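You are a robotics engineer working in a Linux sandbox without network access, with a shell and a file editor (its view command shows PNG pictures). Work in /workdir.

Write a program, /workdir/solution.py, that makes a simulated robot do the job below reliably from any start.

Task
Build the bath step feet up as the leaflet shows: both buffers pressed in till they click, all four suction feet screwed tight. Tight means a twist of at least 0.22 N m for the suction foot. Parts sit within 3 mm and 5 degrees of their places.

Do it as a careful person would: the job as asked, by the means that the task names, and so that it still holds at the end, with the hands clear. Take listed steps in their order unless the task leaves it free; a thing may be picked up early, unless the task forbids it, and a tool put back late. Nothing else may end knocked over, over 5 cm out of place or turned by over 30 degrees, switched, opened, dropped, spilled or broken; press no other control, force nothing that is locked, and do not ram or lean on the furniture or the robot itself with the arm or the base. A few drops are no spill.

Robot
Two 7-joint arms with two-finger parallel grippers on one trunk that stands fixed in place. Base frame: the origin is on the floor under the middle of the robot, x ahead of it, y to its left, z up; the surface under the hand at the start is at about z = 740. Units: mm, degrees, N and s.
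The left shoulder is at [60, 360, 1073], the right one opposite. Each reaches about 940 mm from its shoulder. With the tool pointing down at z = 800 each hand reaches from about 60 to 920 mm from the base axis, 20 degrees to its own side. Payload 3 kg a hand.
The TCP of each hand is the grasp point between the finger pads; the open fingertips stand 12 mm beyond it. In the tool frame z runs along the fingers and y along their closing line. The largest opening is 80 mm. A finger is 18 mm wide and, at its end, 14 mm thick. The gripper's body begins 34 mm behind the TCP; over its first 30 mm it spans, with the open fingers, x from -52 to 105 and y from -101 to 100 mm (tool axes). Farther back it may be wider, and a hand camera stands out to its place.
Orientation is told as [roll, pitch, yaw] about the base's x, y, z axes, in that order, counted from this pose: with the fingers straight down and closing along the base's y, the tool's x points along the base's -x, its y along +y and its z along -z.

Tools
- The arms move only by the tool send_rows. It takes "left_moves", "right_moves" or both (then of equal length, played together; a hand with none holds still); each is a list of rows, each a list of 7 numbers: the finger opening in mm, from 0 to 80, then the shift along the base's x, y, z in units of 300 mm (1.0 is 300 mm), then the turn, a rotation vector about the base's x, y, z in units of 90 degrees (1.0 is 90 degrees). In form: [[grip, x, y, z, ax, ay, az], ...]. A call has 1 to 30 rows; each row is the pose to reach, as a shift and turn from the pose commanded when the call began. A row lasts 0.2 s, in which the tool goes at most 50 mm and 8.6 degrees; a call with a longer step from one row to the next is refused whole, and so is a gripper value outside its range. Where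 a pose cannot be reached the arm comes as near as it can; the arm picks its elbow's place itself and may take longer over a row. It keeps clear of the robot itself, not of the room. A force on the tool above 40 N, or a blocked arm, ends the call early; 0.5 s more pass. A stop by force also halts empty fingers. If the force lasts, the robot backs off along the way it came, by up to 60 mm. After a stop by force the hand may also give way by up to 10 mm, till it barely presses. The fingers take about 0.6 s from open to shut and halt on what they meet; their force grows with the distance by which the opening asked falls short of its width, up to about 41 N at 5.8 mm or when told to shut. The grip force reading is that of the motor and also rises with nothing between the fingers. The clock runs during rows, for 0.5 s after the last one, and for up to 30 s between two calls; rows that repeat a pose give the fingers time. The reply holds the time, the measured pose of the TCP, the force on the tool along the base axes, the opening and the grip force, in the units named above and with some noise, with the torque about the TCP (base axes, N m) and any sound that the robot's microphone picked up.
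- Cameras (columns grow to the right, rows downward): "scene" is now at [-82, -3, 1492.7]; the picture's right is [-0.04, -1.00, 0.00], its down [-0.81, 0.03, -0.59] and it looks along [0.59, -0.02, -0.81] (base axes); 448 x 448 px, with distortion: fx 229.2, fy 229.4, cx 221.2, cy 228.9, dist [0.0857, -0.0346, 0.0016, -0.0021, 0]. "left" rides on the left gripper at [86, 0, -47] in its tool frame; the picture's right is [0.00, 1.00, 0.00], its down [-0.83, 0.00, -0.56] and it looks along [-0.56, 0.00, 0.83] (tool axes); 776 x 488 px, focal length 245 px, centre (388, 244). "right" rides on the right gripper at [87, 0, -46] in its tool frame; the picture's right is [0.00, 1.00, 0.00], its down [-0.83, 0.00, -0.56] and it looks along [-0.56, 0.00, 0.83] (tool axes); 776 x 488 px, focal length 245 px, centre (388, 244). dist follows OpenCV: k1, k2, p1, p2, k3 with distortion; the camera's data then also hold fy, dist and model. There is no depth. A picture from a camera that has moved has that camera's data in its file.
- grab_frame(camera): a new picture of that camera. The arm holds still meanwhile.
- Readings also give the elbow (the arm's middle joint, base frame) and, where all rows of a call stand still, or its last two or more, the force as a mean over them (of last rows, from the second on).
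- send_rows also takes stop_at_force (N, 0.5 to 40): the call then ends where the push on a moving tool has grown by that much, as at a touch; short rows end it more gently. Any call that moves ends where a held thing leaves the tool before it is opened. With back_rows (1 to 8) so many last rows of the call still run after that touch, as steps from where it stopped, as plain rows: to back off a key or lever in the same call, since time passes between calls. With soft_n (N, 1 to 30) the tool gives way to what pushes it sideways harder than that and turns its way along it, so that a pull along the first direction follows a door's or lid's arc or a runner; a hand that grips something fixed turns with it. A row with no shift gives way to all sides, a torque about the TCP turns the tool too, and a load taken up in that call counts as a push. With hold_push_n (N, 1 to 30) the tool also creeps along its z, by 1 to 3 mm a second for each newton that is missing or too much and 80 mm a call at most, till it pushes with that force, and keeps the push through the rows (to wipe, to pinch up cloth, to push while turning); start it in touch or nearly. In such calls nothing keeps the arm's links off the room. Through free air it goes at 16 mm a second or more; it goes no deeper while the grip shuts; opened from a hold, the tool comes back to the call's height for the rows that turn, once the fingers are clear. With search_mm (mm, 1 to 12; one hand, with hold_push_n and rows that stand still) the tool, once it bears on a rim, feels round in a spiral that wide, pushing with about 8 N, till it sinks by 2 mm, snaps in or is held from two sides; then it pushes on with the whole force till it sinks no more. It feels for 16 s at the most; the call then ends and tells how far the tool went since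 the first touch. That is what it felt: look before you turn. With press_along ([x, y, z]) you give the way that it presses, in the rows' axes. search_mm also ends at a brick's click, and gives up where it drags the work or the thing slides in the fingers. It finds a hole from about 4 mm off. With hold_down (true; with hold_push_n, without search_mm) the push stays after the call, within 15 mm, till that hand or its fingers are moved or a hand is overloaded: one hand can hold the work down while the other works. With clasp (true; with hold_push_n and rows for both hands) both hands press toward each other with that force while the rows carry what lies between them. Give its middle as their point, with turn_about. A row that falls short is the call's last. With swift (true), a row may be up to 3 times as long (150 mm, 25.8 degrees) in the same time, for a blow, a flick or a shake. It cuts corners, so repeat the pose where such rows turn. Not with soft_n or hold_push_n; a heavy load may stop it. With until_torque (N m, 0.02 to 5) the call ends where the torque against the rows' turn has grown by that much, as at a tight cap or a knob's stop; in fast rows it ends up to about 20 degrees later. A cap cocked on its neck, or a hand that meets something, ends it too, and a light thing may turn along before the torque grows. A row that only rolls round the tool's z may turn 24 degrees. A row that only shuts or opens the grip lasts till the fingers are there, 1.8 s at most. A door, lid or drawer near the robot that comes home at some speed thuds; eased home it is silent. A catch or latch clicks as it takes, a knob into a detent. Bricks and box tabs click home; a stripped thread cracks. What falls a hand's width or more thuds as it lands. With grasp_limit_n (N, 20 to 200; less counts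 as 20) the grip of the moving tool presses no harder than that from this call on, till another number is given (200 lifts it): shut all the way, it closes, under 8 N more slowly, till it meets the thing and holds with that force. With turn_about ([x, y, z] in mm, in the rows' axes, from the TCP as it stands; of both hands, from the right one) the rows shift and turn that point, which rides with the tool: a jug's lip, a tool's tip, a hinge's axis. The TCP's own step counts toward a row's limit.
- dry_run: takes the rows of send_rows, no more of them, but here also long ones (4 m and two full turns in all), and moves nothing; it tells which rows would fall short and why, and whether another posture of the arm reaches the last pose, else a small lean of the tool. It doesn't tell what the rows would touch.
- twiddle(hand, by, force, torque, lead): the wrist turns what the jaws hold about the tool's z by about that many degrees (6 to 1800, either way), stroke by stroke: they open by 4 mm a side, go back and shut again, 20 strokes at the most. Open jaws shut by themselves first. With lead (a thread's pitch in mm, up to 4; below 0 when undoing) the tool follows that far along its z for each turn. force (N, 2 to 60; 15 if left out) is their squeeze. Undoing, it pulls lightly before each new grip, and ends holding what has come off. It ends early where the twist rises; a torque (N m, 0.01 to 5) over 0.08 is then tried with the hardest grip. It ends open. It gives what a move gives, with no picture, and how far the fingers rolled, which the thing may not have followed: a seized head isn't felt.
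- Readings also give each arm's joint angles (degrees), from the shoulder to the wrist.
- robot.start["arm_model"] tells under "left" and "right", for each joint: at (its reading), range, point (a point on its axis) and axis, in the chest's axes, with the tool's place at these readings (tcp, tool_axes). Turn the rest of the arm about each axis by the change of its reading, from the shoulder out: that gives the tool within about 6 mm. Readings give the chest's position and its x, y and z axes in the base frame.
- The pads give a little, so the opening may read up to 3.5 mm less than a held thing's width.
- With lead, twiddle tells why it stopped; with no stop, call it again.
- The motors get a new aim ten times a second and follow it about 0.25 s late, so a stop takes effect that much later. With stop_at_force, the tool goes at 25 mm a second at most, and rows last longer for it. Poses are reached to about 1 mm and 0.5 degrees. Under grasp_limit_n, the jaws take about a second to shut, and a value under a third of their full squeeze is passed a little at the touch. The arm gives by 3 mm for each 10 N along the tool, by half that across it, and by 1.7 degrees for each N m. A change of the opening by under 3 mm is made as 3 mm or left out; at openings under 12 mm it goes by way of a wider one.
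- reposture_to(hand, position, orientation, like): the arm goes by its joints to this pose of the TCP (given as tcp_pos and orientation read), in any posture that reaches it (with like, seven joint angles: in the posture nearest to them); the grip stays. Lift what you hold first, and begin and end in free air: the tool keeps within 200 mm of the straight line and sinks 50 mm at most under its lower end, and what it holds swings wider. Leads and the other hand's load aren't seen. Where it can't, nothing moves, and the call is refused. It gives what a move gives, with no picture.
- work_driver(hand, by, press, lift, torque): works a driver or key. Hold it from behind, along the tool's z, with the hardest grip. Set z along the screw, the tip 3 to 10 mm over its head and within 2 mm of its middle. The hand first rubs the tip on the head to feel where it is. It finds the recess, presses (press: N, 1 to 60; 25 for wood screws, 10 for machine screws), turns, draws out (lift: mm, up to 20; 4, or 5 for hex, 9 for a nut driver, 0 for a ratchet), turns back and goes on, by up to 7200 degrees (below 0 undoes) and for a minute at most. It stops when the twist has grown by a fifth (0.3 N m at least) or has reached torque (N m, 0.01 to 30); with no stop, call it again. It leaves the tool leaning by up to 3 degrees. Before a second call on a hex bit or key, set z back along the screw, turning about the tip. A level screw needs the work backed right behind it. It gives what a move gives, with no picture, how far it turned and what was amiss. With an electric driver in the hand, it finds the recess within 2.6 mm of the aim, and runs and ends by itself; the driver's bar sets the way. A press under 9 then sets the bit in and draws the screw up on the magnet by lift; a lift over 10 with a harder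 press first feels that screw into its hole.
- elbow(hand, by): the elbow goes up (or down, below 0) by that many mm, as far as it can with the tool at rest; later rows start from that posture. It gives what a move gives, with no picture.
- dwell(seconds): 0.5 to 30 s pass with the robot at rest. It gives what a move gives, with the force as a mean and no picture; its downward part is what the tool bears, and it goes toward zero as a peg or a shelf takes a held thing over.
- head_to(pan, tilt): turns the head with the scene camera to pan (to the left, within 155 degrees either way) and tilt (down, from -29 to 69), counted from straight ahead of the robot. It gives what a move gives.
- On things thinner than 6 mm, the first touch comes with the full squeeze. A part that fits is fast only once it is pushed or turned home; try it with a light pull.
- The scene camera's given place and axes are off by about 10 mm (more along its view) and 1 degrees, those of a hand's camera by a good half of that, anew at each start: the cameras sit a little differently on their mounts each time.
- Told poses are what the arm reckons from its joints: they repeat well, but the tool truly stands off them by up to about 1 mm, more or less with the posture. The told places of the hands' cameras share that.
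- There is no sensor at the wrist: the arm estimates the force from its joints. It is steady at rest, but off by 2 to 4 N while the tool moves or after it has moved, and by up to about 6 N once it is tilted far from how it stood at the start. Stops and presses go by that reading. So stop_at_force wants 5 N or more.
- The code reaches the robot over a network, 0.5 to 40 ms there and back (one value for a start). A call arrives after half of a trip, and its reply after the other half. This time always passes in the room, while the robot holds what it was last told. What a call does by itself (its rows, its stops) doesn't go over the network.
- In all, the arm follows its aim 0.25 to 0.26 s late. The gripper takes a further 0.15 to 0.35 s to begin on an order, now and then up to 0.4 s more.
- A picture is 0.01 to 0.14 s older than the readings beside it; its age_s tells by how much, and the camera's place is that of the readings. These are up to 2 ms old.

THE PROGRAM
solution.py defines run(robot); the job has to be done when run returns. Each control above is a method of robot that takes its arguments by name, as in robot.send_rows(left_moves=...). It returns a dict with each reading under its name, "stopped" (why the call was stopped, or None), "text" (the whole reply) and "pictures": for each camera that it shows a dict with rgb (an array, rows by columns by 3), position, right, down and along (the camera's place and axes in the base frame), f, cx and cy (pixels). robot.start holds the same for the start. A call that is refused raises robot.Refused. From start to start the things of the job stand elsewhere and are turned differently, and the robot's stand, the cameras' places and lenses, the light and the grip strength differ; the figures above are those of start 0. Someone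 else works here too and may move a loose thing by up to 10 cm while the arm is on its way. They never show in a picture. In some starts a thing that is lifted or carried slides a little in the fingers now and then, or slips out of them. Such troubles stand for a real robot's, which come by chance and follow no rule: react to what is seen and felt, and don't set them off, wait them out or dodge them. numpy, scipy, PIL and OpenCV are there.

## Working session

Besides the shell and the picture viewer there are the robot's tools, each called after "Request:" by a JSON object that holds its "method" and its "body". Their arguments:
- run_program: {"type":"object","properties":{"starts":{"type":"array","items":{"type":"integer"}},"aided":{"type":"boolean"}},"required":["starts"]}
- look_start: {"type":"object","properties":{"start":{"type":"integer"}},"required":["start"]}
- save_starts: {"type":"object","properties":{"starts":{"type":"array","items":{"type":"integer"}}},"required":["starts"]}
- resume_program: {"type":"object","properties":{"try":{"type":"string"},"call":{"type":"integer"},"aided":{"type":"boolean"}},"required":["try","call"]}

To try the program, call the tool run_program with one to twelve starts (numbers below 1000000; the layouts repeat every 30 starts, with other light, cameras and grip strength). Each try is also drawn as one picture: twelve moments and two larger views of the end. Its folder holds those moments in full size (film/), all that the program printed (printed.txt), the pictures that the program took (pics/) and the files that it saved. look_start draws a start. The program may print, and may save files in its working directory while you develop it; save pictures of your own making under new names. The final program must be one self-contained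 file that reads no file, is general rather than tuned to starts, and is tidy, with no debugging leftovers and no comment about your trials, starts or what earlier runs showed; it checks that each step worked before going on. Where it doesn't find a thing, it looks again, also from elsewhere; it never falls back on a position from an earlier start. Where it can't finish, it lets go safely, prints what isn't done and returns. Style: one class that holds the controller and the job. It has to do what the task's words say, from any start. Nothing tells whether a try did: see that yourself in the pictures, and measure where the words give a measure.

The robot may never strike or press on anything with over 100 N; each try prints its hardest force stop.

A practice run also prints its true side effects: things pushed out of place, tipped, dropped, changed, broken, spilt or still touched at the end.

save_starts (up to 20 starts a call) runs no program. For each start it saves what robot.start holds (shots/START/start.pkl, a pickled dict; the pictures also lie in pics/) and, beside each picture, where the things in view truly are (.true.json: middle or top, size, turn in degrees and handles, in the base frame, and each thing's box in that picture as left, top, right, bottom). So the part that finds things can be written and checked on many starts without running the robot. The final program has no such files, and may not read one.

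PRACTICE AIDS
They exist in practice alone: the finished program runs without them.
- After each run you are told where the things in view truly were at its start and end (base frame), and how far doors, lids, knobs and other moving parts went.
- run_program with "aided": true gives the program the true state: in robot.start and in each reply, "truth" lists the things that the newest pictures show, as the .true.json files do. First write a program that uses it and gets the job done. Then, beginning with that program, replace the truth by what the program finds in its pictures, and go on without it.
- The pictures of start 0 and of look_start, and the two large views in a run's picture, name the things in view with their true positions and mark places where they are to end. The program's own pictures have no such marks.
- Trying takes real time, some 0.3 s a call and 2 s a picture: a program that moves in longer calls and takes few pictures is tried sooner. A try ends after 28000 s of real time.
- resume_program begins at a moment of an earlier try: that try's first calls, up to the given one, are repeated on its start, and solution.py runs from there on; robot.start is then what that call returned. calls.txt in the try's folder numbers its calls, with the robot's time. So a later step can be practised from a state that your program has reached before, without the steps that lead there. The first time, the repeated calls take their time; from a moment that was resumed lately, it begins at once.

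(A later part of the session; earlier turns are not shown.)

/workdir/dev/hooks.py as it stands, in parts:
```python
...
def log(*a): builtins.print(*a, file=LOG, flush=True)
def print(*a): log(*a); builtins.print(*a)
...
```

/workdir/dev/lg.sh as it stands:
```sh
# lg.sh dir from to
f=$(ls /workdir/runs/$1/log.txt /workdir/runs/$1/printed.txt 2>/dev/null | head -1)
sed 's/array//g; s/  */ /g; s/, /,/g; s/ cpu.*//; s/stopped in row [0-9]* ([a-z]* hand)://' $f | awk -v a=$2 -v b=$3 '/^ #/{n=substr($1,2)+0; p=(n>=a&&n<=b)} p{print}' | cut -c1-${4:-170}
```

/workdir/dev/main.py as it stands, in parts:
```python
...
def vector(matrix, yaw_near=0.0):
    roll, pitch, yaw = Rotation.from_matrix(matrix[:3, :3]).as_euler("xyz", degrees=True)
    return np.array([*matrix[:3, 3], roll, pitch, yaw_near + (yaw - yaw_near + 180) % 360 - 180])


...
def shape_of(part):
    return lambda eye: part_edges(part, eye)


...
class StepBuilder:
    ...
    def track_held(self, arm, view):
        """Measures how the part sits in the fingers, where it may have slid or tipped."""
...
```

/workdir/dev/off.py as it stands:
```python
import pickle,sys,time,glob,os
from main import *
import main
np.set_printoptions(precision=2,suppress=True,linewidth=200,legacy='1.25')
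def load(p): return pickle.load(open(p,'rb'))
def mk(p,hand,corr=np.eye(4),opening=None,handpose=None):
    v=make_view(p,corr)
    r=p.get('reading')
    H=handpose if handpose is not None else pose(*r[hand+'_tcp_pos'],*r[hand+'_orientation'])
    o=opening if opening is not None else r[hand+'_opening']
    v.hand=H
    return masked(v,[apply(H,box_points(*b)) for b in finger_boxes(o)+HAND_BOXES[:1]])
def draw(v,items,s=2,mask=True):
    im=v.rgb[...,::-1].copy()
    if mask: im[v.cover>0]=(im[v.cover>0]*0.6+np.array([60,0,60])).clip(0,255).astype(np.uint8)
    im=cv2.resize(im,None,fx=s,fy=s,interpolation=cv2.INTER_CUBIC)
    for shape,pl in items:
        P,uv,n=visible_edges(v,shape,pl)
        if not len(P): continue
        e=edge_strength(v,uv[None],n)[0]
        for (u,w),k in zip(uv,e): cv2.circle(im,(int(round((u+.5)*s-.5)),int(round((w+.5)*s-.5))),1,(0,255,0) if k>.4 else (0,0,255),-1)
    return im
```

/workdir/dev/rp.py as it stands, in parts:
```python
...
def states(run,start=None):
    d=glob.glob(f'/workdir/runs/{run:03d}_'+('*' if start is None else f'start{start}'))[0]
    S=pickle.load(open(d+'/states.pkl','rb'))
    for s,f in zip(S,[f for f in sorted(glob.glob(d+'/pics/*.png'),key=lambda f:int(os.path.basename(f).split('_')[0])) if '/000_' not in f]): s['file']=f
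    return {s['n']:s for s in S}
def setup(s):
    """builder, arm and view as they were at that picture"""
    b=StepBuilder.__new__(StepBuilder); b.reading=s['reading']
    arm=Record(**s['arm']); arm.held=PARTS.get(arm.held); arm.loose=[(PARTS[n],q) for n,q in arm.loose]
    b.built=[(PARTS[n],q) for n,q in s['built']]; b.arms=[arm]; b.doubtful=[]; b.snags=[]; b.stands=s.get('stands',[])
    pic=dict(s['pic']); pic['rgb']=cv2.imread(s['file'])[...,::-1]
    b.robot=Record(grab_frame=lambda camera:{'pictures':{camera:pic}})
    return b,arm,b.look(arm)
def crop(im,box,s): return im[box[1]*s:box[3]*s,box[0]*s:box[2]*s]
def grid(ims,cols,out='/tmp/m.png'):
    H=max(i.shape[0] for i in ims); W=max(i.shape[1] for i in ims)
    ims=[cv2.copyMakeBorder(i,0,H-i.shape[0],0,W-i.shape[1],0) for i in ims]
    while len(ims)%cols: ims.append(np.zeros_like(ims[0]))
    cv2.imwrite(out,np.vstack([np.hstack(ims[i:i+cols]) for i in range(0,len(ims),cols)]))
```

```bash
cd /workdir/dev; cat > t25.py <<'EOF'
from rp import *
for st in map(int,sys.argv[2:]):
    S=states(int(sys.argv[1]),st); print('start',st)
    for side in ('left','right'):
        print(' ',side,' '.join(f"{s['n']}:"+','.join(f'{a:.0f}' for a in np.array(s['reading'][side+'_joint angles'])[[0,2,4,6]]) for s in S.values() if s['arm']['name']==side and s['who'].startswith('survey')))
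EOF
python t25.py 22 49 48 38; python - <<'EOF'
import pickle,glob
s=pickle.load(open(sorted(glob.glob('/workdir/shots/*/start.pkl'))[0],'rb'))
for side in ('left','right'):
    m=s['arm_model'][side]
    print(side,{k:(v if k!='joints' else [(j['at'],j['range']) for j in v]) for k,v in m.items()} if isinstance(m,dict) else m)
EOF
```

```text
start 49
  left 24:26,-12,-2,15 76:27,-13,-2,15 82:25,-11,-1,15 95:29,-15,-1,15 125:28,-14,-2,15 136:29,-15,-1,15 166:31,-17,-2,15 176:101,-82,-48,48 205:97,-81,-35,39 215:96,-80,-32,37 245:98,-81,-39,42 258:97,-81,-34,38 271:96,-80,-33,38 284:97,-80,-34,38 297:96,-80,-34,38 310:96,-80,-34,38 323:96,-80,-33,38 336:97,-81,-33,38 349:96,-80,-34,38 362:97,-81,-34,38
  right 13:5,-2,-0,3 27:5,-1,-0,3 52:11,-8,-1,4
start 48
  left 24:26,-12,-2,15 78:28,-14,-2,15 91:27,-13,-2,15 121:24,-10,-1,15 153:24,-10,-1,14 182:22,-8,-1,15 192:-26,40,5,10 221:-31,44,6,10 244:-9,23,2,12 310:-4,18,2,12 386:3,11,1,13 403:3,11,1,13 420:14,-0,-0,14 437:14,-0,-0,14
  right 13:0,2,0,2 27:1,2,0,3 52:7,-4,-0,3 336:9,-6,-1,4 359:12,-8,-1,4 455:10,-6,-1,4 468:13,-9,-2,4 517:7,-4,-0,3 566:30,-27,-5,6 615:31,-27,-5,6 626:20,-16,-3,5 637:-6,9,1,2
start 38
  left 24:27,-13,-2,15 74:29,-15,-1,15 87:29,-16,-1,15 117:25,-11,-1,14 148:26,-12,-1,14 177:23,-9,-1,14 187:-25,38,5,10 216:-30,44,5,10 246:-33,47,6,10 323:-46,60,10,6 336:-93,108,-17,26 353:-63,76,21,-1 370:-59,72,17,1 387:-47,60,10,6 393:-48,61,10,6 399:-44,48,23,-14 405:-25,39,5,10 411:-28,32,14,-7 417:-18,42,-13,32 428:-16,30,3,12
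  right 13:-1,4,1,2 27:-0,3,0,3 50:4,-1,-0,3 273:7,-4,-1,4 299:9,-6,-1,3 396:9,-6,-1,3 408:8,-5,-0,3 414:1,-11,-4,-6 446:7,-4,-0,3 459:10,-7,-1,3 508:7,-4,-1,3 557:30,-27,-4,5 606:26,-23,-4,5 616:26,-23,-4,6
left {'at': [5.56, 5.35, 2.1, 119.49, -0.23, 55.12, 7.8], 'range': [[-164.0, 164.0], [-99.0, 99.0], [-164.0, 164.0], [6.0, 174.0], [-164.0, 164.0], [-33.0, 179.0], [-209.0, 119.0]], 'point': [[60.0, 360.0, 0.0], [60.0, 360.0, 0.0], [89.4, 357.1, 314.6], [170.8, 346.2, 306.9], [529.8, 297.5, 155.3], [529.8, 297.5, 155.3], [617.0, 285.5, 48.3]], 'axis': [[0.0, 0.0, -1.0], [0.0969, 0.9953, 0.0], [-0.0929, 0.009, -0.9956], [0.1331, 0.9911, -0.0034], [-0.8132, 0.1112, 0.5713], [0.1353, 0.9908, -0.0002], [-0.0007, 0.0003, 1.0]], 'slides': [False, False, False, False, False, False, False], 'tcp': [617.1, 285.5, -51.7], 'tool_axes': [[-1.0, -0.0003, -0.0007], [-0.0003, 1.0, -0.0003], [0.0007, -0.0003, -1.0]]}
right {'at': [7.12, 0.04, 4.38, 127.88, 0.08, 51.95, 11.43], 'range': [[-164.0, 164.0], [-99.0, 99.0], [-164.0, 164.0], [6.0, 174.0], [-164.0, 164.0], [-33.0, 179.0], [-209.0, 119.0]], 'point': [[60.0, -360.0, 0.0], [60.0, -360.0, 0.0], [60.2, -360.0, 316.0], [141.0, -343.5, 315.9], [487.6, -273.0, 145.1], [487.6, -273.0, 145.1], [574.1, -255.3, 38.3]], 'axis': [[0.0, 0.0, 1.0], [-0.124, 0.9923, 0.0], [0.0007, 0.0001, 1.0], [-0.1995, 0.9799, 0.0001], [0.7731, 0.1574, -0.6145], [-0.1986, 0.9801, 0.0012], [0.002, 0.0016, -1.0]], 'slides': [False, False, False, False, False, False, False], 'tcp': [574.3, -255.2, -61.7], 'tool_axes': [[-1.0, -0.0004, -0.002], [-0.0004, 1.0, 0.0016], [0.002, 0.0016, -1.0]]}
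```

```bash
cd /workdir/runs; for s in 38 40 41 42 46 47 49; do echo == $s; grep -h "left the tool\|^\* find\|^\* set_up\|Trying" 022_start$s/log.txt | sed 's/array//g; s/  */ /g; s/, /,/g; s/ cpu.*//; s/F\[.*\] o/o/' | grep -B1 -A2 "left the tool\|set_up" | cut -c1-200; done; grep -h "left the tool" 019*/printed.txt | sed 's/F\[.*\] o/o/' | cut -c1-200
```

```text
== 38
* find ('toppled leg tube0',([487.,225.,752.,0.,0.,18.]),[('leg tube',[486.0,226.0,766.0],90)])
* set_up (([471.,220.,770.,0.,-25.,18.]),'->',([531.,205.,796.,0.,50.,0.]))
* find ('leg tube',([539.,204.,752.,0.,0.,0.]),[('leg tube',[539.0,204.0,777.0],180)])
* find ('long brace',([596.,353.,761.,0.,-0.,0.]),[('leg tube',[630.0,70.0,791.0],180)])
--
* find ('toppled spacer0',([ 631.,226.,752.,0.,0.,-135.]),[('leg tube',[629.0,69.0,791.0],180),('spacer',[630.0,225.0,766.0],90)])
* set_up (([626.,221.,770.,0.,-25.,45.]),'->',([571.,245.,774.,-0.,50.,-0.]))
* find ('spacer',([573.,244.,752.,0.,0.,0.]),[('leg tube',[629.0,69.0,791.0],180),('spacer',[572.0,245.0,764.0],180)])
* find ('suction foot',([ 480.,-421.,753.,0.,0.,0.]),[('leg tube',[629.0,69.0,791.0],180),('spacer',[629.0,69.0,844.0],180)])
--
* find ('toppled suction foot0',([ 588.,-432.,753.,0.,0.,78.]),[('leg tube',[630.0,69.0,791.0],180),('spacer',[630.0,69.0,844.0],180),('suction foot',[588.0,-433.0,771.0],75)])
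 #612 t963.2 travel<set_up r [583.7 -446.9 941.7] [-0.6 -24.2 77.4] o12.9 stopped in row 5 (right hand): the held thing left the tool
* set_up FAILED []
Trying again: the toppled suction foot slipped out of the fingers.
* find ('suction foot',([ 580.,-440.,753.,0.,0.,0.]),[('leg tube',[630.0,69.0,791.0],180),('spacer',[630.0,69.0,844.0],180)])
== 40
* find ('leg tube',([479.,226.,751.,0.,0.,0.]),[('leg tube',[482.0,155.0,766.0],90)])
 #94 t153.4 travel<line_up l [483.1 93.6 941.3] [0.5 -0.2 19.5] o0.0 heard: thud stopped in row 8 (left hand): the held thing left the tool
Trying again: the leg tube slipped out of the fingers.
* find ('leg tube',([549.,226.,751.,0.,0.,0.]),[('leg tube',[482.0,155.0,766.0],90),('leg tube',[202.0,174.0,25.0],180)])
--
* find ('toppled leg tube0',([482.,154.,751.,0.,0.,120.]),[('leg tube',[482.0,155.0,766.0],90),('leg tube',[202.0,174.0,25.0],180)])
 #162 t267.9 travel<set_up l [473.3 170.2 938.7] [-0.1 -24.0 -59.3] o0.0 stopped in row 5 (left hand): the held thing left the tool
* set_up FAILED []
Trying again: the toppled leg tube slipped out of the fingers.
* find ('leg tube',([487.,147.,751.,0.,0.,0.]),[('leg tube',[487.0,146.0,777.0],180),('leg tube',[202.0,174.0,25.0],180)])
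== 41
* find ('leg tube',([481.,160.,752.,0.,0.,0.]),[('leg tube',[482.0,229.0,766.0],90)])
 #154 t247.2 travel<line_up l [481.2 157.7 941.9] [0.1 -0.1 -44.2] o0.0 stopped in row 5 (left hand): the held thing left the tool
Trying again: the leg tube slipped out of the fingers.
* find ('toppled leg tube0',([483.,229.,752.,0.,0.,96.]),[('leg tube',[544.0,162.0,766.0],90),('leg tube',[485.0,230.0,766.0],90)])
* set_up (([483.,229.,770.,0.,0.,-84.]),'->',([ 462.,204.,770.,-0.,0.,-150.]))
* find ('toppled leg tube0',([463.,203.,752.,0.,0.,30.]),[('leg tube',[544.0,162.0,766.0],90),('leg tube',[462.0,204.0,766.0],90)])
* set_up (([448.,195.,770.,-0.,-25.,30.]),'->',([461.,205.,797.,-0.,50.,-1.]))
* find ('leg tube',([469.,204.,752.,0.,0.,0.]),[('leg tube',[544.0,162.0,766.0],90),('leg tube',[468.0,205.0,777.0],180)])
Trying again: the leg tube is no longer where it was.
--
* find ('toppled leg tube0',([543.,161.,752.,0.,0.,54.]),[('leg tube',[544.0,162.0,766.0],90),('leg tube',[493.0,70.0,791.0],179)])
* set_up (([ 543.,161.,770.,0.,0.,-126.]),'->',([ 572.,205.,770.,0.,0.,-150.]))
* find ('toppled leg tube0',([573.,205.,752.,0.,0.,30.]),[('leg tube',[572.0,205.0,766.0],90),('leg tube',[493.0,70.0,791.0],179)])
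* set_up (([558.,196.,770.,-0.,-25.,30.]),'->',([531.,204.,796.,0.,50.,0.]))
* find ('leg tube',([538.,204.,752.,0.,0.,0.]),[('leg tube',[537.0,205.0,777.0],180),('leg tube',[493.0,70.0,791.0],179)])
* find ('long brace',([596.,352.,762.,0.,-0.,-0.]),[('leg tube',[629.0,70.0,791.0],179),('leg tube',[493.0,70.0,791.0],179)])
--
* find ('toppled spacer0',([640.,225.,740.,0.,0.,44.]),[('leg tube',[629.0,70.0,791.0],179),('leg tube',[493.0,70.0,791.0],179),('spacer',[631.0,227.0,766.0],90)])
* set_up (([627.,222.,770.,0.,-25.,45.]),'->',([571.,244.,774.,-0.,50.,-0.]))
* find ('spacer',([574.,244.,752.,0.,0.,0.]),[('leg tube',[629.0,70.0,791.0],179),('leg tube',[493.0,70.0,791.0],179),('spacer',[572.0,245.0,764.0],180)])
* find ('suction foot',([ 481.,-420.,753.,0.,0.,0.]),[('leg tube',[629.0,70.0,791.0],179),('leg tube',[493.0,70.0,791.0],179),('spacer',[629.0,69.0,844.0],180)])
--
* find ('toppled suction foot0',([ 471.,-418.,753.,0.,0.,166.]),[('leg tube',[629.0,70.0,791.0],180),('leg tube',[493.0,70.0,791.0],180),('spacer',[628.0,70.0,844.0],180),('suction foot',[470.0,-419.0
* set_up (([ 484.,-423.,777.,0.,0.,-15.]),'->',([ 500.,-355.,776.,0.,0.,151.]))
* find ('toppled suction foot0',([ 512.,-365.,753.,0.,0.,-36.]),[('leg tube',[629.0,70.0,791.0],180),('leg tube',[493.0,70.0,791.0],180),('spacer',[628.0,70.0,844.0],180),('suction foot',[512.0,-365.0
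* set_up (([ 498.,-356.,777.,-0.,-25.,-27.]),'->',([ 500.,-355.,787.,0.,50.,0.]))
* find ('suction foot',([ 499.,-360.,753.,0.,0.,0.]),[('leg tube',[629.0,70.0,791.0],180),('leg tube',[493.0,70.0,791.0],180),('spacer',[628.0,70.0,844.0],180)])
== 42
* find ('toppled leg tube0',([479.,162.,752.,0.,0.,90.]),[('leg tube',[481.0,164.0,766.0],90)])
* set_up (([479.,162.,770.,0.,0.,-90.]),'->',([ 572.,205.,770.,-0.,-0.,-150.]))
* find ('toppled leg tube0',([575.,208.,752.,0.,0.,30.]),[('leg tube',[574.0,206.0,766.0],90)])
* set_up (([560.,200.,770.,-0.,-25.,30.]),'->',([530.,206.,798.,0.,50.,1.]))
* find ('leg tube',([536.,207.,752.,0.,0.,0.]),[('leg tube',[535.0,206.0,777.0],180)])
* find ('long brace',([595.,354.,760.,0.,-0.,-0.]),[('leg tube',[630.0,70.0,791.0],180)])
--
* find ('cross brace',([ 653.,-378.,760.,0.,-1.,0.]),[('leg tube',[630.0,70.0,791.0],180)])
 #303 t479.4 travel<line_up r [640.5 -372.5 941.9] [-0.1 11.4 0.3] o0.0 stopped in row 5 (right hand): the held thing left the tool
Trying again: the cross brace slipped out of the fingers.
* find ('cross brace',([ 649.,-379.,761.,0.,-0.,-1.]),[('leg tube',[630.0,70.0,791.0],180)])
--
* find ('toppled spacer0',([ 632.,226.,752.,0.,0.,-133.]),[('leg tube',[630.0,70.0,791.0],180),('spacer',[632.0,226.0,766.0],90)])
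* set_up (([628.,222.,770.,0.,-25.,46.]),'->',([570.,246.,774.,-0.,50.,-0.]))
* find ('spacer',([572.,245.,752.,0.,0.,0.]),[('leg tube',[630.0,70.0,791.0],180),('spacer',[571.0,245.0,764.0],180)])
* find ('suction foot',([ 481.,-421.,754.,0.,0.,0.]),[('leg tube',[630.0,70.0,791.0],180),('spacer',[629.0,69.0,844.0],180)])
--
* find ('toppled suction foot0',([ 468.,-418.,754.,0.,0.,166.]),[('leg tube',[629.0,70.0,791.0],180),('spacer',[628.0,70.0,844.0],180),('suction foot',[466.0,-418.0,772.0],74)])
* set_up (([ 481.,-422.,777.,0.,0.,-14.]),'->',([ 500.,-440.,778.,-0.,0.,-88.]))
* find ('toppled suction foot0',([ 501.,-426.,754.,0.,0.,90.]),[('leg tube',[629.0,70.0,791.0],180),('spacer',[628.0,70.0,844.0],180),('suction foot',[501.0,-426.0,771.0],75)])
* set_up (([ 500.,-443.,777.,-0.,-25.,81.]),'->',([ 500.,-441.,789.,-0.,50.,-0.]))
* find ('suction foot',([ 500.,-437.,754.,0.,0.,0.]),[('leg tube',[629.0,70.0,791.0],180),('spacer',[628.0,70.0,844.0],180)])
== 46
* find ('leg tube',([549.,226.,752.,0.,0.,0.]),[('leg tube',[479.0,166.0,766.0],90)])
 #104 t176.1 travel<line_up l [549.5 226.5 908.9] [0.0 -0.1 45.0] o0.0 stopped in row 4 (left hand): the held thing left the tool
Trying again: the leg tube slipped out of the fingers.
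* find ('leg tube',([549.,226.,752.,0.,0.,0.]),[('leg tube',[479.0,166.0,766.0],90)])
--
* find ('leg tube',([479.,226.,752.,0.,0.,0.]),[('leg tube',[479.0,166.0,766.0],90)])
 #175 t292.9 travel<line_up l [491.3 70.9 940.1] [0.2 0.1 0.1] o17.4 heard: thud stopped in row 13 (left hand): the held thing left the tool
Trying again: the leg tube slipped out of the fingers.
* find ('toppled leg tube0',([476.,164.,752.,0.,0.,90.]),[('leg tube',[479.0,166.0,766.0],90),('leg tube',[487.0,91.0,796.0],12)])
* set_up (([476.,164.,770.,0.,0.,-90.]),'->',([ 459.,206.,770.,-0.,0.,-150.]))
* find ('toppled leg tube0',([463.,202.,752.,0.,0.,30.]),[('leg tube',[462.0,203.0,766.0],90),('leg tube',[486.0,91.0,796.0],12)])
Trying again: something is in the way of the fingers at the toppled leg tube.
* find ('toppled leg tube0',([462.,203.,752.,0.,0.,30.]),[('leg tube',[462.0,203.0,766.0],90),('leg tube',[487.0,91.0,796.0],11)])
* set_up (([462.,203.,770.,0.,0.,-60.]),'->',([ 529.,206.,770.,1.,0.,-120.]))
* find ('toppled leg tube0',([529.,205.,752.,0.,0.,150.]),[('leg tube',[529.0,206.0,766.0],90),('leg tube',[487.0,91.0,796.0],11)])
* set_up (([514.,214.,770.,0.,-25.,-30.]),'->',([529.,207.,797.,-1.,50.,-1.]))
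* find ('leg tube',([535.,207.,752.,0.,0.,0.]),[('leg tube',[535.0,206.0,777.0],180),('leg tube',[487.0,91.0,796.0],11)])
Trying again: a leg tube does not go all the way down.
== 47
* find ('leg tube',([550.,161.,752.,0.,0.,0.]),[('leg tube',[484.0,163.0,766.0],90)])
 #158 t248.9 travel<line_up l [550.4 162.0 936.0] [0.1 -0.2 0.3] o0.0 stopped in row 4 (left hand): the held thing left the tool
Trying again: the leg tube slipped out of the fingers.
* find ('leg tube',([552.,164.,752.,0.,0.,0.]),[('leg tube',[484.0,163.0,766.0],90)])
* find ('toppled leg tube0',([485.,163.,752.,0.,0.,18.]),[('leg tube',[484.0,163.0,766.0],90)])
* set_up (([485.,163.,770.,0.,0.,-72.]),'->',([500.,205.,771.,-0.,-0.,-90.]))
* find ('toppled leg tube0',([501.,205.,752.,0.,0.,0.]),[('leg tube',[500.0,206.0,766.0],90)])
* set_up (([484.,205.,770.,0.,-25.,0.]),'->',([530.,206.,796.,-0.,50.,-0.]))
* find ('leg tube',([537.,206.,752.,0.,0.,0.]),[('leg tube',[537.0,206.0,777.0],180)])
* find ('long brace',([596.,354.,761.,0.,-0.,-0.]),[('leg tube',[629.0,70.0,791.0],180)])
--
* find ('toppled suction foot0',([ 471.,-415.,753.,0.,0.,180.]),[('leg tube',[629.0,70.0,791.0],180),('suction foot',[470.0,-415.0,772.0],74)])
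 #569 t888.3 travel<set_up r [485.4 -415.1 942.6] [0.0 -0.1 -1.4] o0.0 stopped in row 5 (right hand): the held thing left the tool
* set_up FAILED []
Trying again: the toppled suction foot slipped out of the fingers.
* find ('suction foot',([ 482.,-406.,753.,0.,0.,0.]),[('leg tube',[629.0,70.0,791.0],180)])
== 49
* find ('leg tube',([549.,225.,752.,0.,0.,0.]),[('leg tube',[483.0,227.0,766.0],90)])
 #132 t214.6 travel<line_up l [562.5 157.3 942.2] [0.4 0.1 25.0] o0.0 heard: thud stopped in row 6 (left hand): the held thing left the tool
Trying again: the leg tube slipped out of the fingers.
* find ('leg tube',([517.,192.,752.,0.,0.,0.]),[('leg tube',[482.0,226.0,766.0],90),('leg tube',[517.0,248.0,772.0],76)])
* find ('toppled leg tube0',([482.,225.,752.,0.,0.,30.]),[('leg tube',[482.0,226.0,766.0],90),('leg tube',[517.0,248.0,772.0],76)])
* set_up (([467.,216.,770.,-0.,-25.,30.]),'->',([500.,180.,798.,-0.,50.,-0.]))
* find ('leg tube',([507.,181.,752.,0.,0.,0.]),[('leg tube',[507.0,181.0,777.0],180),('leg tube',[472.0,218.0,766.0],90)])
* find ('toppled leg tube0',([470.,216.,752.,0.,0.,126.]),[('leg tube',[493.0,70.0,791.0],180),('leg tube',[472.0,218.0,766.0],90)])
* set_up (([460.,230.,770.,0.,-25.,-54.]),'->',([530.,205.,798.,-0.,50.,-0.]))
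* find ('leg tube',([536.,205.,752.,0.,0.,0.]),[('leg tube',[493.0,70.0,791.0],180)])
* find ('long brace',([595.,353.,761.,0.,-0.,-0.]),[('leg tube',[493.0,70.0,791.0],180)])
  #237 t349.5 travel<line_up r [645.8 -351.9 943.2] [-0.1 7.6 -0.1] o0.0 heard: thud stopped in row 5 (right hand): the held thing left the tool
  #171 t268.8 travel<line_up l [482.8 156.3 940.1] [-0.1 -0.2 -29.2] o0.0 stopped in row 5 (left hand): the held thing left the tool
```

```bash
cd /workdir/runs; cat > ../dev/slides.py <<'EOF'
import re,glob,sys
for f in sorted(sum([glob.glob(f'/workdir/runs/{r}_*/log.txt') or glob.glob(f'/workdir/runs/{r}_*/printed.txt') for r in sys.argv[1:]],[])):
    out=[]; last=None; n=0
    for l in open(f):
        arr=lambda l:[[float(x) for x in a.split(',')] for a in re.findall(r'array\(\[([^\]]*)\]',l) if a.strip()]
        if l.startswith('* take (') :
            n+=1; name=l.split("'")[1]; last=arr(l)[1]
        elif l.startswith('* track_held (') and last:
            a=arr(l)[0]; d=[a[i]-last[i] for i in (0,2,4)]
            if max(abs(d[0]),abs(d[1]))>1.5 or abs(d[2])>3: out.append(f"{n}:{name[:6]}({d[0]:.0f},{d[1]:.0f},{d[2]:.0f})")
            last=None
        elif 'left the tool' in l: out.append(f"{n}:{name[:12]} OUT r{re.search('in row ([0-9]+)',l)[1]}")
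    print(f.split('/')[3],n,*out)
EOF
python ../dev/slides.py 018 019 020 022
```

```text
Traceback (most recent call last):
  File "/workdir/runs/../dev/slides.py", line 7, in <module>
    n+=1; name=l.split("'")[1]; last=arr(l)[1]
                                     ~~~~~~^^^
IndexError: list index out of range
```

```bash
cd /workdir/dev; grep -n "does not go on" ../runs/022_start48/log.txt; sh lg.sh 022_start48 244 312 175 | grep -v "PIC\|creep" | head -90
```

```text
404:Trying again: the long brace does not go on.
* survey long(595,285) spac(699,223) spac(629,158) spac(629,223) spac(699,158)
* find ('long brace',([595.,285.,762.,0.,-0.,-0.]),[('leg tube',[629.0,70.0,791.0],179)])
 #245 t384.1 travel<take l [583.3 285.5 818.5] [-0.4 27.9 -0.5] F[-1.5 -0.8 0.2] T[-0.11 0.08 -0.17] o45.5
 #247 t384.9 take<mount l [582.2 285.5 805.7] [-0.4 27.8 -0.5] F[-1.5 -0.9 1.1] T[-0.19 -0.08 -0.13] o45.5
 #248 t387.1 feel_down<take l [582.2 285.8 770.3] [-0.4 27.8 -0.5] F[-0.6 2.2 0.6] T[-0.34 0.18 0.12] o45.5
 #249 t388.2 holds<take l [582.1 285.8 770.4] [-0.4 27.8 -0.5] F[-1.7 2.2 1.5] T[-0.37 0.06 0.12] o27.5
* take ('long brace',([594.94,285.3 ,761.53,0. ,-0.21,-0.29]),([ 14.81,0. ,-1.66,0. ,-27.95,0. ]),([0.84,0.62,0.35,0.73]),'TRUE [595.0,287.0,766.0] yaw0.0 tilt0')
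 #251 t392.6 travel<line_up l [512.4 -58.8 894.5] [-0.4 27.8 89.7] F[0.1 0.0 -0.3] T[-0.05 0.25 -0.07] o27.5
* track_held ('long brace',([ 15.22,-0.49,-2.05,-0.08,-27.37,0.09]),([0.7,0.7]),([511.93,-46.31,889.54]),'TRUE [513.0,-45.0,890.0] yaw90.0 tilt0')
* track_tread (([559.81,-46.81,752.5 ,0. ,0. ,-0.18]),([0.68,0.68]))
 #256 t397.0 feel_down<start_brace l [492.4 -59.3 872.5] [0.2 27.4 89.9] F[-0.6 -1.3 -1.0] T[0.1 0.11 0.13] o27.5
* track_held ('long brace',([ 15.52,-0.35,-4.49,-0.04,-26.8 ,0.04]),([0.66,0.7 ]),([492. ,-47.62,865.1 ]),'TRUE [493.0,-46.0,864.0] yaw90.0 tilt2')
 #258 t398.1 start_brace<put_on l [492.5 -58.3 874.9] [-0.3 26.8 89.7] F[0.3 0.0 -1.7] T[-0.15 0.15 -0.24] o27.5
 #259 t399.6 feel_down<start_brace l [492.4 -58.3 868.4] [-0.4 26.5 89.6] F[0.0 0.1 -0.4] T[-0.25 0.24 0.01] o27.5  touch
* track_held ('long brace',([ 14.73,-0.42,-6.15,0.02,-26.91,-0.03]),([0.59,0.63]),([492.22,-48.03,860.2 ]),'TRUE [493.0,-44.0,860.0] yaw90.0 tilt0')
 #261 t406.2 jiggle<start_brace l [492.6 -58.1 866.9] [-0.3 26.8 89.5] F[0.7 -2.9 -1.5] T[-0.14 0.38 -0.1] o27.5
 #262 t407.4 feel_down<start_brace l [492.5 -58.2 861.0] [-0.3 26.7 89.5] F[-1.1 -2.2 -0.9] T[0.07 0.12 -0.06] o27.5
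* track_held ('long brace',([ 6.73,-0.44,-10.57,-0.03,-26.94,0.02]),([0.61,0.78]),([492.22,-56.89,852.39]),'TRUE [493.0,-44.0,853.0] yaw90.0 tilt0')
 #264 t408.5 start_brace<put_on l [491.7 -56.2 862.9] [-0.7 27.3 89.0] F[3.1 -19.8 1.4] T[-0.06 0.32 -0.07] o27.5
* start_brace True
 #265 t410.4 feel_down<sink l [490.9 -56.8 848.6] [-0.7 27.5 89.1] F[0.4 -1.6 0.5] T[0.43 0.09 0.24] o27.5  touch
 #266 t416.8 jiggle<sink l [490.9 -56.9 845.7] [-0.9 27.3 88.8] F[0.9 -0.1 -0.7] T[-0.07 0.26 0.08] o27.5
 #267 t419.1 feel_down<sink l [491.0 -56.4 828.8] [-0.9 27.0 88.8] F[1.2 -1.5 -0.8] T[0.25 0.22 -0.2] o27.5  touch
 #268 t425.4 jiggle<sink l [491.4 -56.7 828.7] [-0.6 27.4 88.7] F[-0.1 0.5 2.4] T[-0.11 0.12 -0.01] o27.5
 #269 t426.4 feel_down<sink l [491.3 -56.7 828.7] [-0.5 27.4 88.8] F[1.1 0.3 -2.6] T[-0.14 0.07 0.06] o27.5  touch
 #270 t432.7 jiggle<sink l [491.7 -56.7 828.4] [-0.6 27.5 89.0] F[2.5 -2.7 3.3] T[-0.05 0.28 -0.29] o27.5
 #271 t434.4 travel<line_up l [511.9 -47.7 898.8] [0.0 27.1 89.9] F[0.0 -1.5 0.0] T[0.13 0.29 -0.17] o27.5
* track_held ('long brace',([ 6.8 ,-0.46,-10.36,-0.03,-27.44,0.01]),([0.65,0.68]),([511.64,-46.28,890.37]),'TRUE [512.0,-35.0,891.0] yaw90.0 tilt0')
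* track_tread (([559.43,-45.72,752.45,0. ,0. ,-0.56]),([0.69,0.69]))
 #276 t439.1 feel_down<start_brace l [492.3 -46.5 880.2] [0.3 27.5 89.8] F[0.3 -1.3 -1.0] T[0.02 0.19 -0.04] o27.5  touch
* track_held ('long brace',([ 7.68,-0.44,-9.86,-0.03,-27.62,0. ]),([0.67,0.73]),([492.07,-44.25,872.08]),'TRUE [493.0,-33.0,872.0] yaw90.0 tilt1')
 #278 t445.7 jiggle<start_brace l [492.6 -47.5 879.9] [-0.1 27.8 89.2] F[2.1 0.7 3.6] T[-0.19 0.39 -0.2] o27.5
 #279 t446.8 feel_down<start_brace l [492.4 -47.2 879.9] [-0.1 27.8 89.2] F[1.2 -0.3 0.1] T[0.03 0.26 -0.01] o27.5  touch
* track_held ('long brace',([ 7.62,-0.41,-9.64,0.02,-27.93,-0.11]),([0.64,0.69]),([492.06,-44.87,871.88]),'TRUE [493.0,-34.0,872.0] yaw89.0 tilt0')
 #281 t453.4 jiggle<start_brace l [493.0 -47.2 879.7] [-0.1 27.7 89.4] F[1.2 -2.2 5.0] T[0.26 0.23 -0.05] o27.5
 #282 t454.4 feel_down<start_brace l [492.8 -47.2 879.7] [-0.2 27.7 89.4] F[-1.3 -0.5 11.9] T[0.26 0.29 0.0] o27.5
* track_held ('long brace',([ 7.47,-0.41,-9.52,0.04,-27.89,-0.15]),([0.65,0.7 ]),([492.47,-44.91,871.89]),'TRUE [494.0,-34.0,872.0] yaw90.0 tilt0')
 #284 t461.0 jiggle<start_brace l [493.4 -47.2 880.1] [-0.1 27.9 89.5] F[1.1 -2.0 6.3] T[-0.46 0.13 -0.15] o27.5
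 #285 t462.1 feel_down<start_brace l [492.4 -47.2 879.6] [0.1 27.9 89.6] F[-1.4 -0.9 -1.9] T[0.06 0.04 -0.05] o27.5  touch
* track_held ('long brace',([ 7.38,-0.44,-9.51,0.06,-28.01,-0.19]),([0.67,0.72]),([491.91,-45.2 ,872. ]),'TRUE [493.0,-34.0,872.0] yaw90.0 tilt0')
 #287 t468.8 jiggle<start_brace l [492.7 -47.0 879.5] [0.3 28.1 89.8] F[0.8 -0.1 5.0] T[0.03 0.14 -0.29] o27.5
* start_brace False
 #288 t470.3 travel<line_up l [510.5 -47.0 898.6] [0.4 28.0 89.9] F[-0.4 0.2 -0.9] T[-0.03 0.22 -0.01] o27.5
* track_held ('long brace',([ 7.46,-0.44,-9.35,0.07,-28.14,-0.19]),([0.63,0.67]),([510.2 ,-44.9 ,890.52]),'TRUE [511.0,-34.0,891.0] yaw90.0 tilt0')
* track_tread (([559.37,-45.99,752.43,0. ,0. ,-0.56]),([0.68,0.68]))
 #293 t474.7 feel_down<start_brace l [492.1 -47.9 879.9] [-0.4 28.0 89.1] F[-0.4 0.0 7.4] T[-0.16 0.33 0.01] o27.5
* track_held ('long brace',([ 7.26,-0.41,-9.37,0.06,-28.14,-0.18]),([0.66,0.69]),([491.86,-45.91,871.89]),'TRUE [493.0,-35.0,872.0] yaw89.0 tilt0')
 #295 t481.4 jiggle<start_brace l [493.8 -47.9 879.4] [-0.4 28.1 88.9] F[2.1 -0.2 5.7] T[-0.24 0.22 -0.16] o27.5
 #296 t482.6 feel_down<start_brace l [492.5 -47.7 879.4] [-0.5 28.2 88.8] F[0.1 -0.1 0.4] T[0.13 0.38 -0.06] o27.5  touch
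* track_held ('long brace',([ 7.41,-0.44,-9.21,0.08,-28.19,-0.22]),([0.66,0.69]),([492.14,-45.47,871.81]),'TRUE [493.0,-35.0,872.0] yaw89.0 tilt0')
 #298 t489.2 jiggle<start_brace l [491.7 -47.5 879.1] [-0.1 28.0 89.4] F[0.6 -1.7 3.9] T[-0.01 0.22 -0.22] o27.5
 #299 t490.3 feel_down<start_brace l [491.7 -47.7 879.1] [0.0 28.0 89.5] F[-0.3 -0.4 1.5] T[0.16 0.25 -0.29] o27.5  touch
* track_held ('long brace',([ 7.33,-0.46,-9.11,0.09,-28.07,-0.23]),([0.68,0.72]),([491.62,-45.55,871.95]),'TRUE [492.0,-35.0,872.0] yaw90.0 tilt0')
 #301 t496.9 jiggle<start_brace l [492.3 -47.4 878.9] [0.1 28.1 89.1] F[0.9 -1.0 3.7] T[0.23 0.11 -0.14] o27.5
 #302 t498.2 feel_down<start_brace l [492.1 -47.3 878.9] [-0.1 28.1 89.0] F[-0.4 0.8 0.2] T[0.11 0.2 -0.13] o27.5  touch
* track_held ('long brace',([ 7.3 ,-0.48,-9.07,0.09,-28.13,-0.22]),([0.66,0.71]),([491.85,-45.21,871.66]),'TRUE [493.0,-34.0,872.0] yaw89.0 tilt0')
 #304 t504.7 jiggle<start_brace l [492.4 -47.8 878.8] [-0.1 28.2 89.3] F[2.6 0.5 3.6] T[-0.41 0.43 -0.21] o27.5
* start_brace False
* put_on FAILED [0.66 0.71]
Trying again: the long brace does not go on.
 #305 t509.0 let_go<mount l [581.8 284.8 800.3] [0.3 27.6 0.0] F[-0.6 -0.3 -0.1] T[-0.23 0.11 -0.04] o27.5
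 #306 t511.9 feel_down<let_go l [582.3 284.8 773.0] [0.3 27.7 0.0] F[-1.9 0.5 0.8] T[-0.14 -0.02 0.03] o27.5  touch
 #307 t512.9 let_go<mount l [582.3 284.8 773.0] [0.3 27.7 0.0] F[-1.8 0.6 0.6] T[-0.13 -0.08 0.04] o45.5
 #308 t514.2 rise<let_go l [582.1 284.9 942.1] [0.3 27.6 0.1] F[-1.6 0.0 0.9] T[-0.18 0.04 -0.17] o45.5
 #309 t515.7 travel<survey l [529.3 244.2 987.8] [-0.2 -0.1 0.1] F[-0.4 -0.2 1.3] T[-0.12 0.19 -0.11] o79.6
* survey long(594,284) spac(629,159) spac(698,158) spac(699,223) spac(629,223)
* find ('long brace',([594.,284.,762.,0.,-0.,-0.]),[('leg tube',[629.0,70.0,791.0],179)])
 #311 t518.9 travel<take l [581.6 284.1 819.5] [-0.2 27.8 -0.2] F[-1.4 -0.7 0.5] T[-0.11 0.1 -0.11] o45.5
```

```bash
cd /workdir/dev; sed -i 's/n+=1; name=l.split("'"'"'")\[1\]; last=arr(l)\[1\]/n+=1; name=l.split("'"'"'")[1]; last=(arr(l)+[None,None])[1]; last=last if last and len(last)==6 else None/' slides.py; python slides.py 019 020 022
cat > t26.py <<'EOF'
from rp import *
S=states(22,48); ims=[]
for n in (252,260,263,272):
    s=S[n]; b,arm,v=setup(s); b.track_held(arm,v)
    im=draw(v,[(shape_of(arm.held),v.hand@arm.in_hand)],2,False); ims.append(crop(im,(288,130,488,488),2)); print(n,vector(arm.in_hand))
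grid(ims,4)
EOF
python t26.py
```

```text
019_start0 14
019_start1 1
019_start3 1
019_start4 19 9:cross brace OUT r5
019_start5 19
019_start6 18
019_start7 18
019_start8 6 6:leg tube OUT r5
020_start0 2
020_start1 3
020_start10 9 6:toppled suct OUT r6
020_start11 8
020_start12 4 4:suction foot OUT r8
020_start14 6
020_start2 7
020_start3 9
020_start4 3
020_start5 2
020_start7 4
020_start9 2
022_start38 24 9:long b(1,-2,1) 23:toppled suct OUT r5
022_start39 2
022_start40 8 4:leg tube OUT r8 7:toppled leg  OUT r5
022_start41 29 6:leg tube OUT r5 14:long b(0,-2,1)
022_start42 27 2:buffer(0,-3,-2) 13:cross brace OUT r5
022_start43 4 2:buffer(4,13,16) 3:buffer(1,13,16) 4:buffer(-2,1,-1)
022_start44 20
022_start45 2
022_start46 11 4:leg tube OUT r4 7:leg tube OUT r13
022_start47 24 2:buffer(0,-3,-2) 6:leg tube OUT r4 23:toppled suct OUT r5
022_start48 24 1:buffer(0,-4,-3) 2:buffer(-1,-3,-3) 5:leg tu(0,-3,1)
022_start49 20 5:leg tube OUT r6
252 [ 15.22  -0.49  -2.05  -0.08 -27.37   0.09]
260 [ 14.73  -0.42  -6.15   0.02 -26.91  -0.03]
263 [  6.73  -0.44 -10.57  -0.03 -26.94   0.02]
272 [  6.8   -0.46 -10.36  -0.03 -27.44   0.01]
```

View /tmp/m.png

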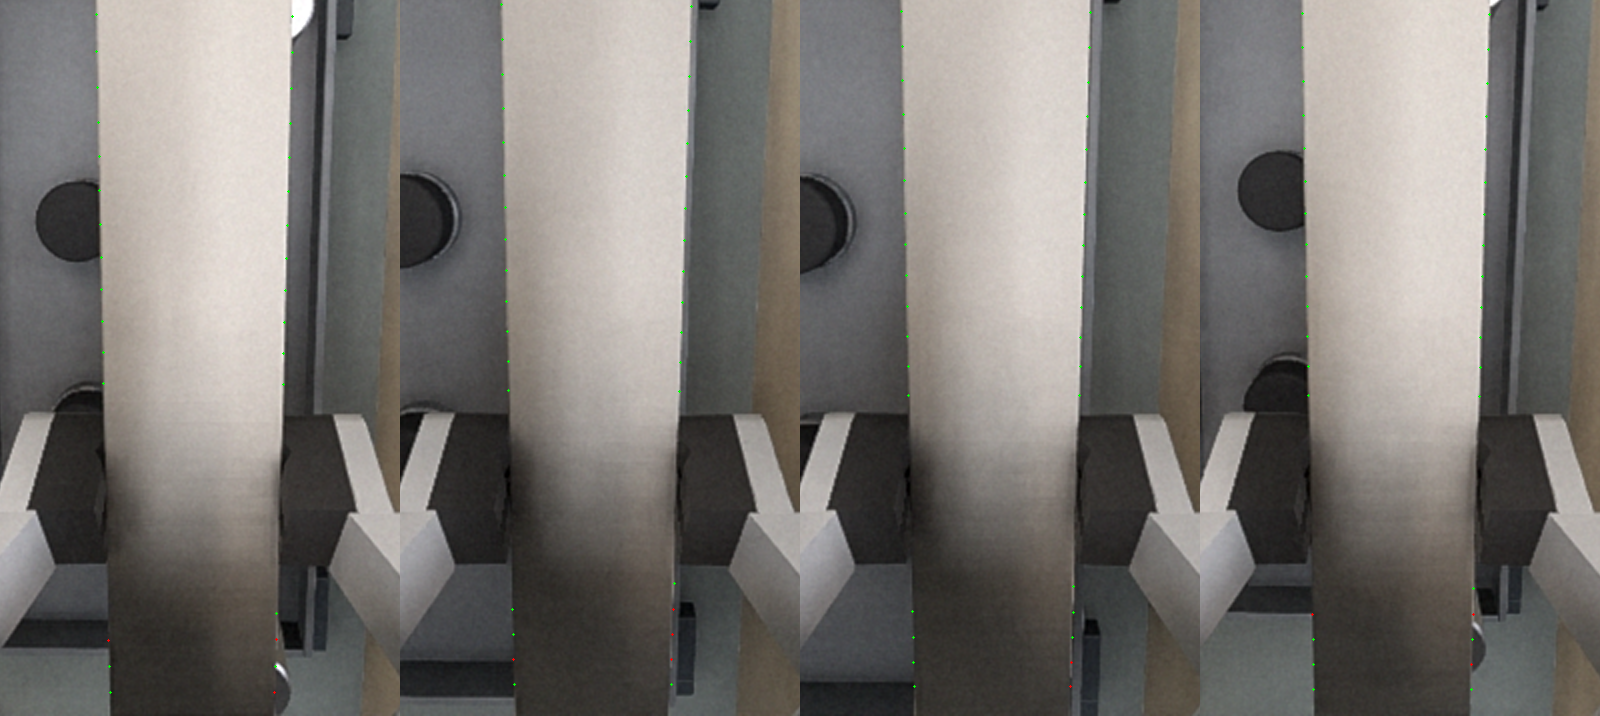

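```bash
cd /workdir/dev; sed -i 's/crop(im,(288,130,488,488),2)/crop(im,(288,0,488,130),2)/' t26.py; python t26.py >/dev/null
```

```text
(no output)
```

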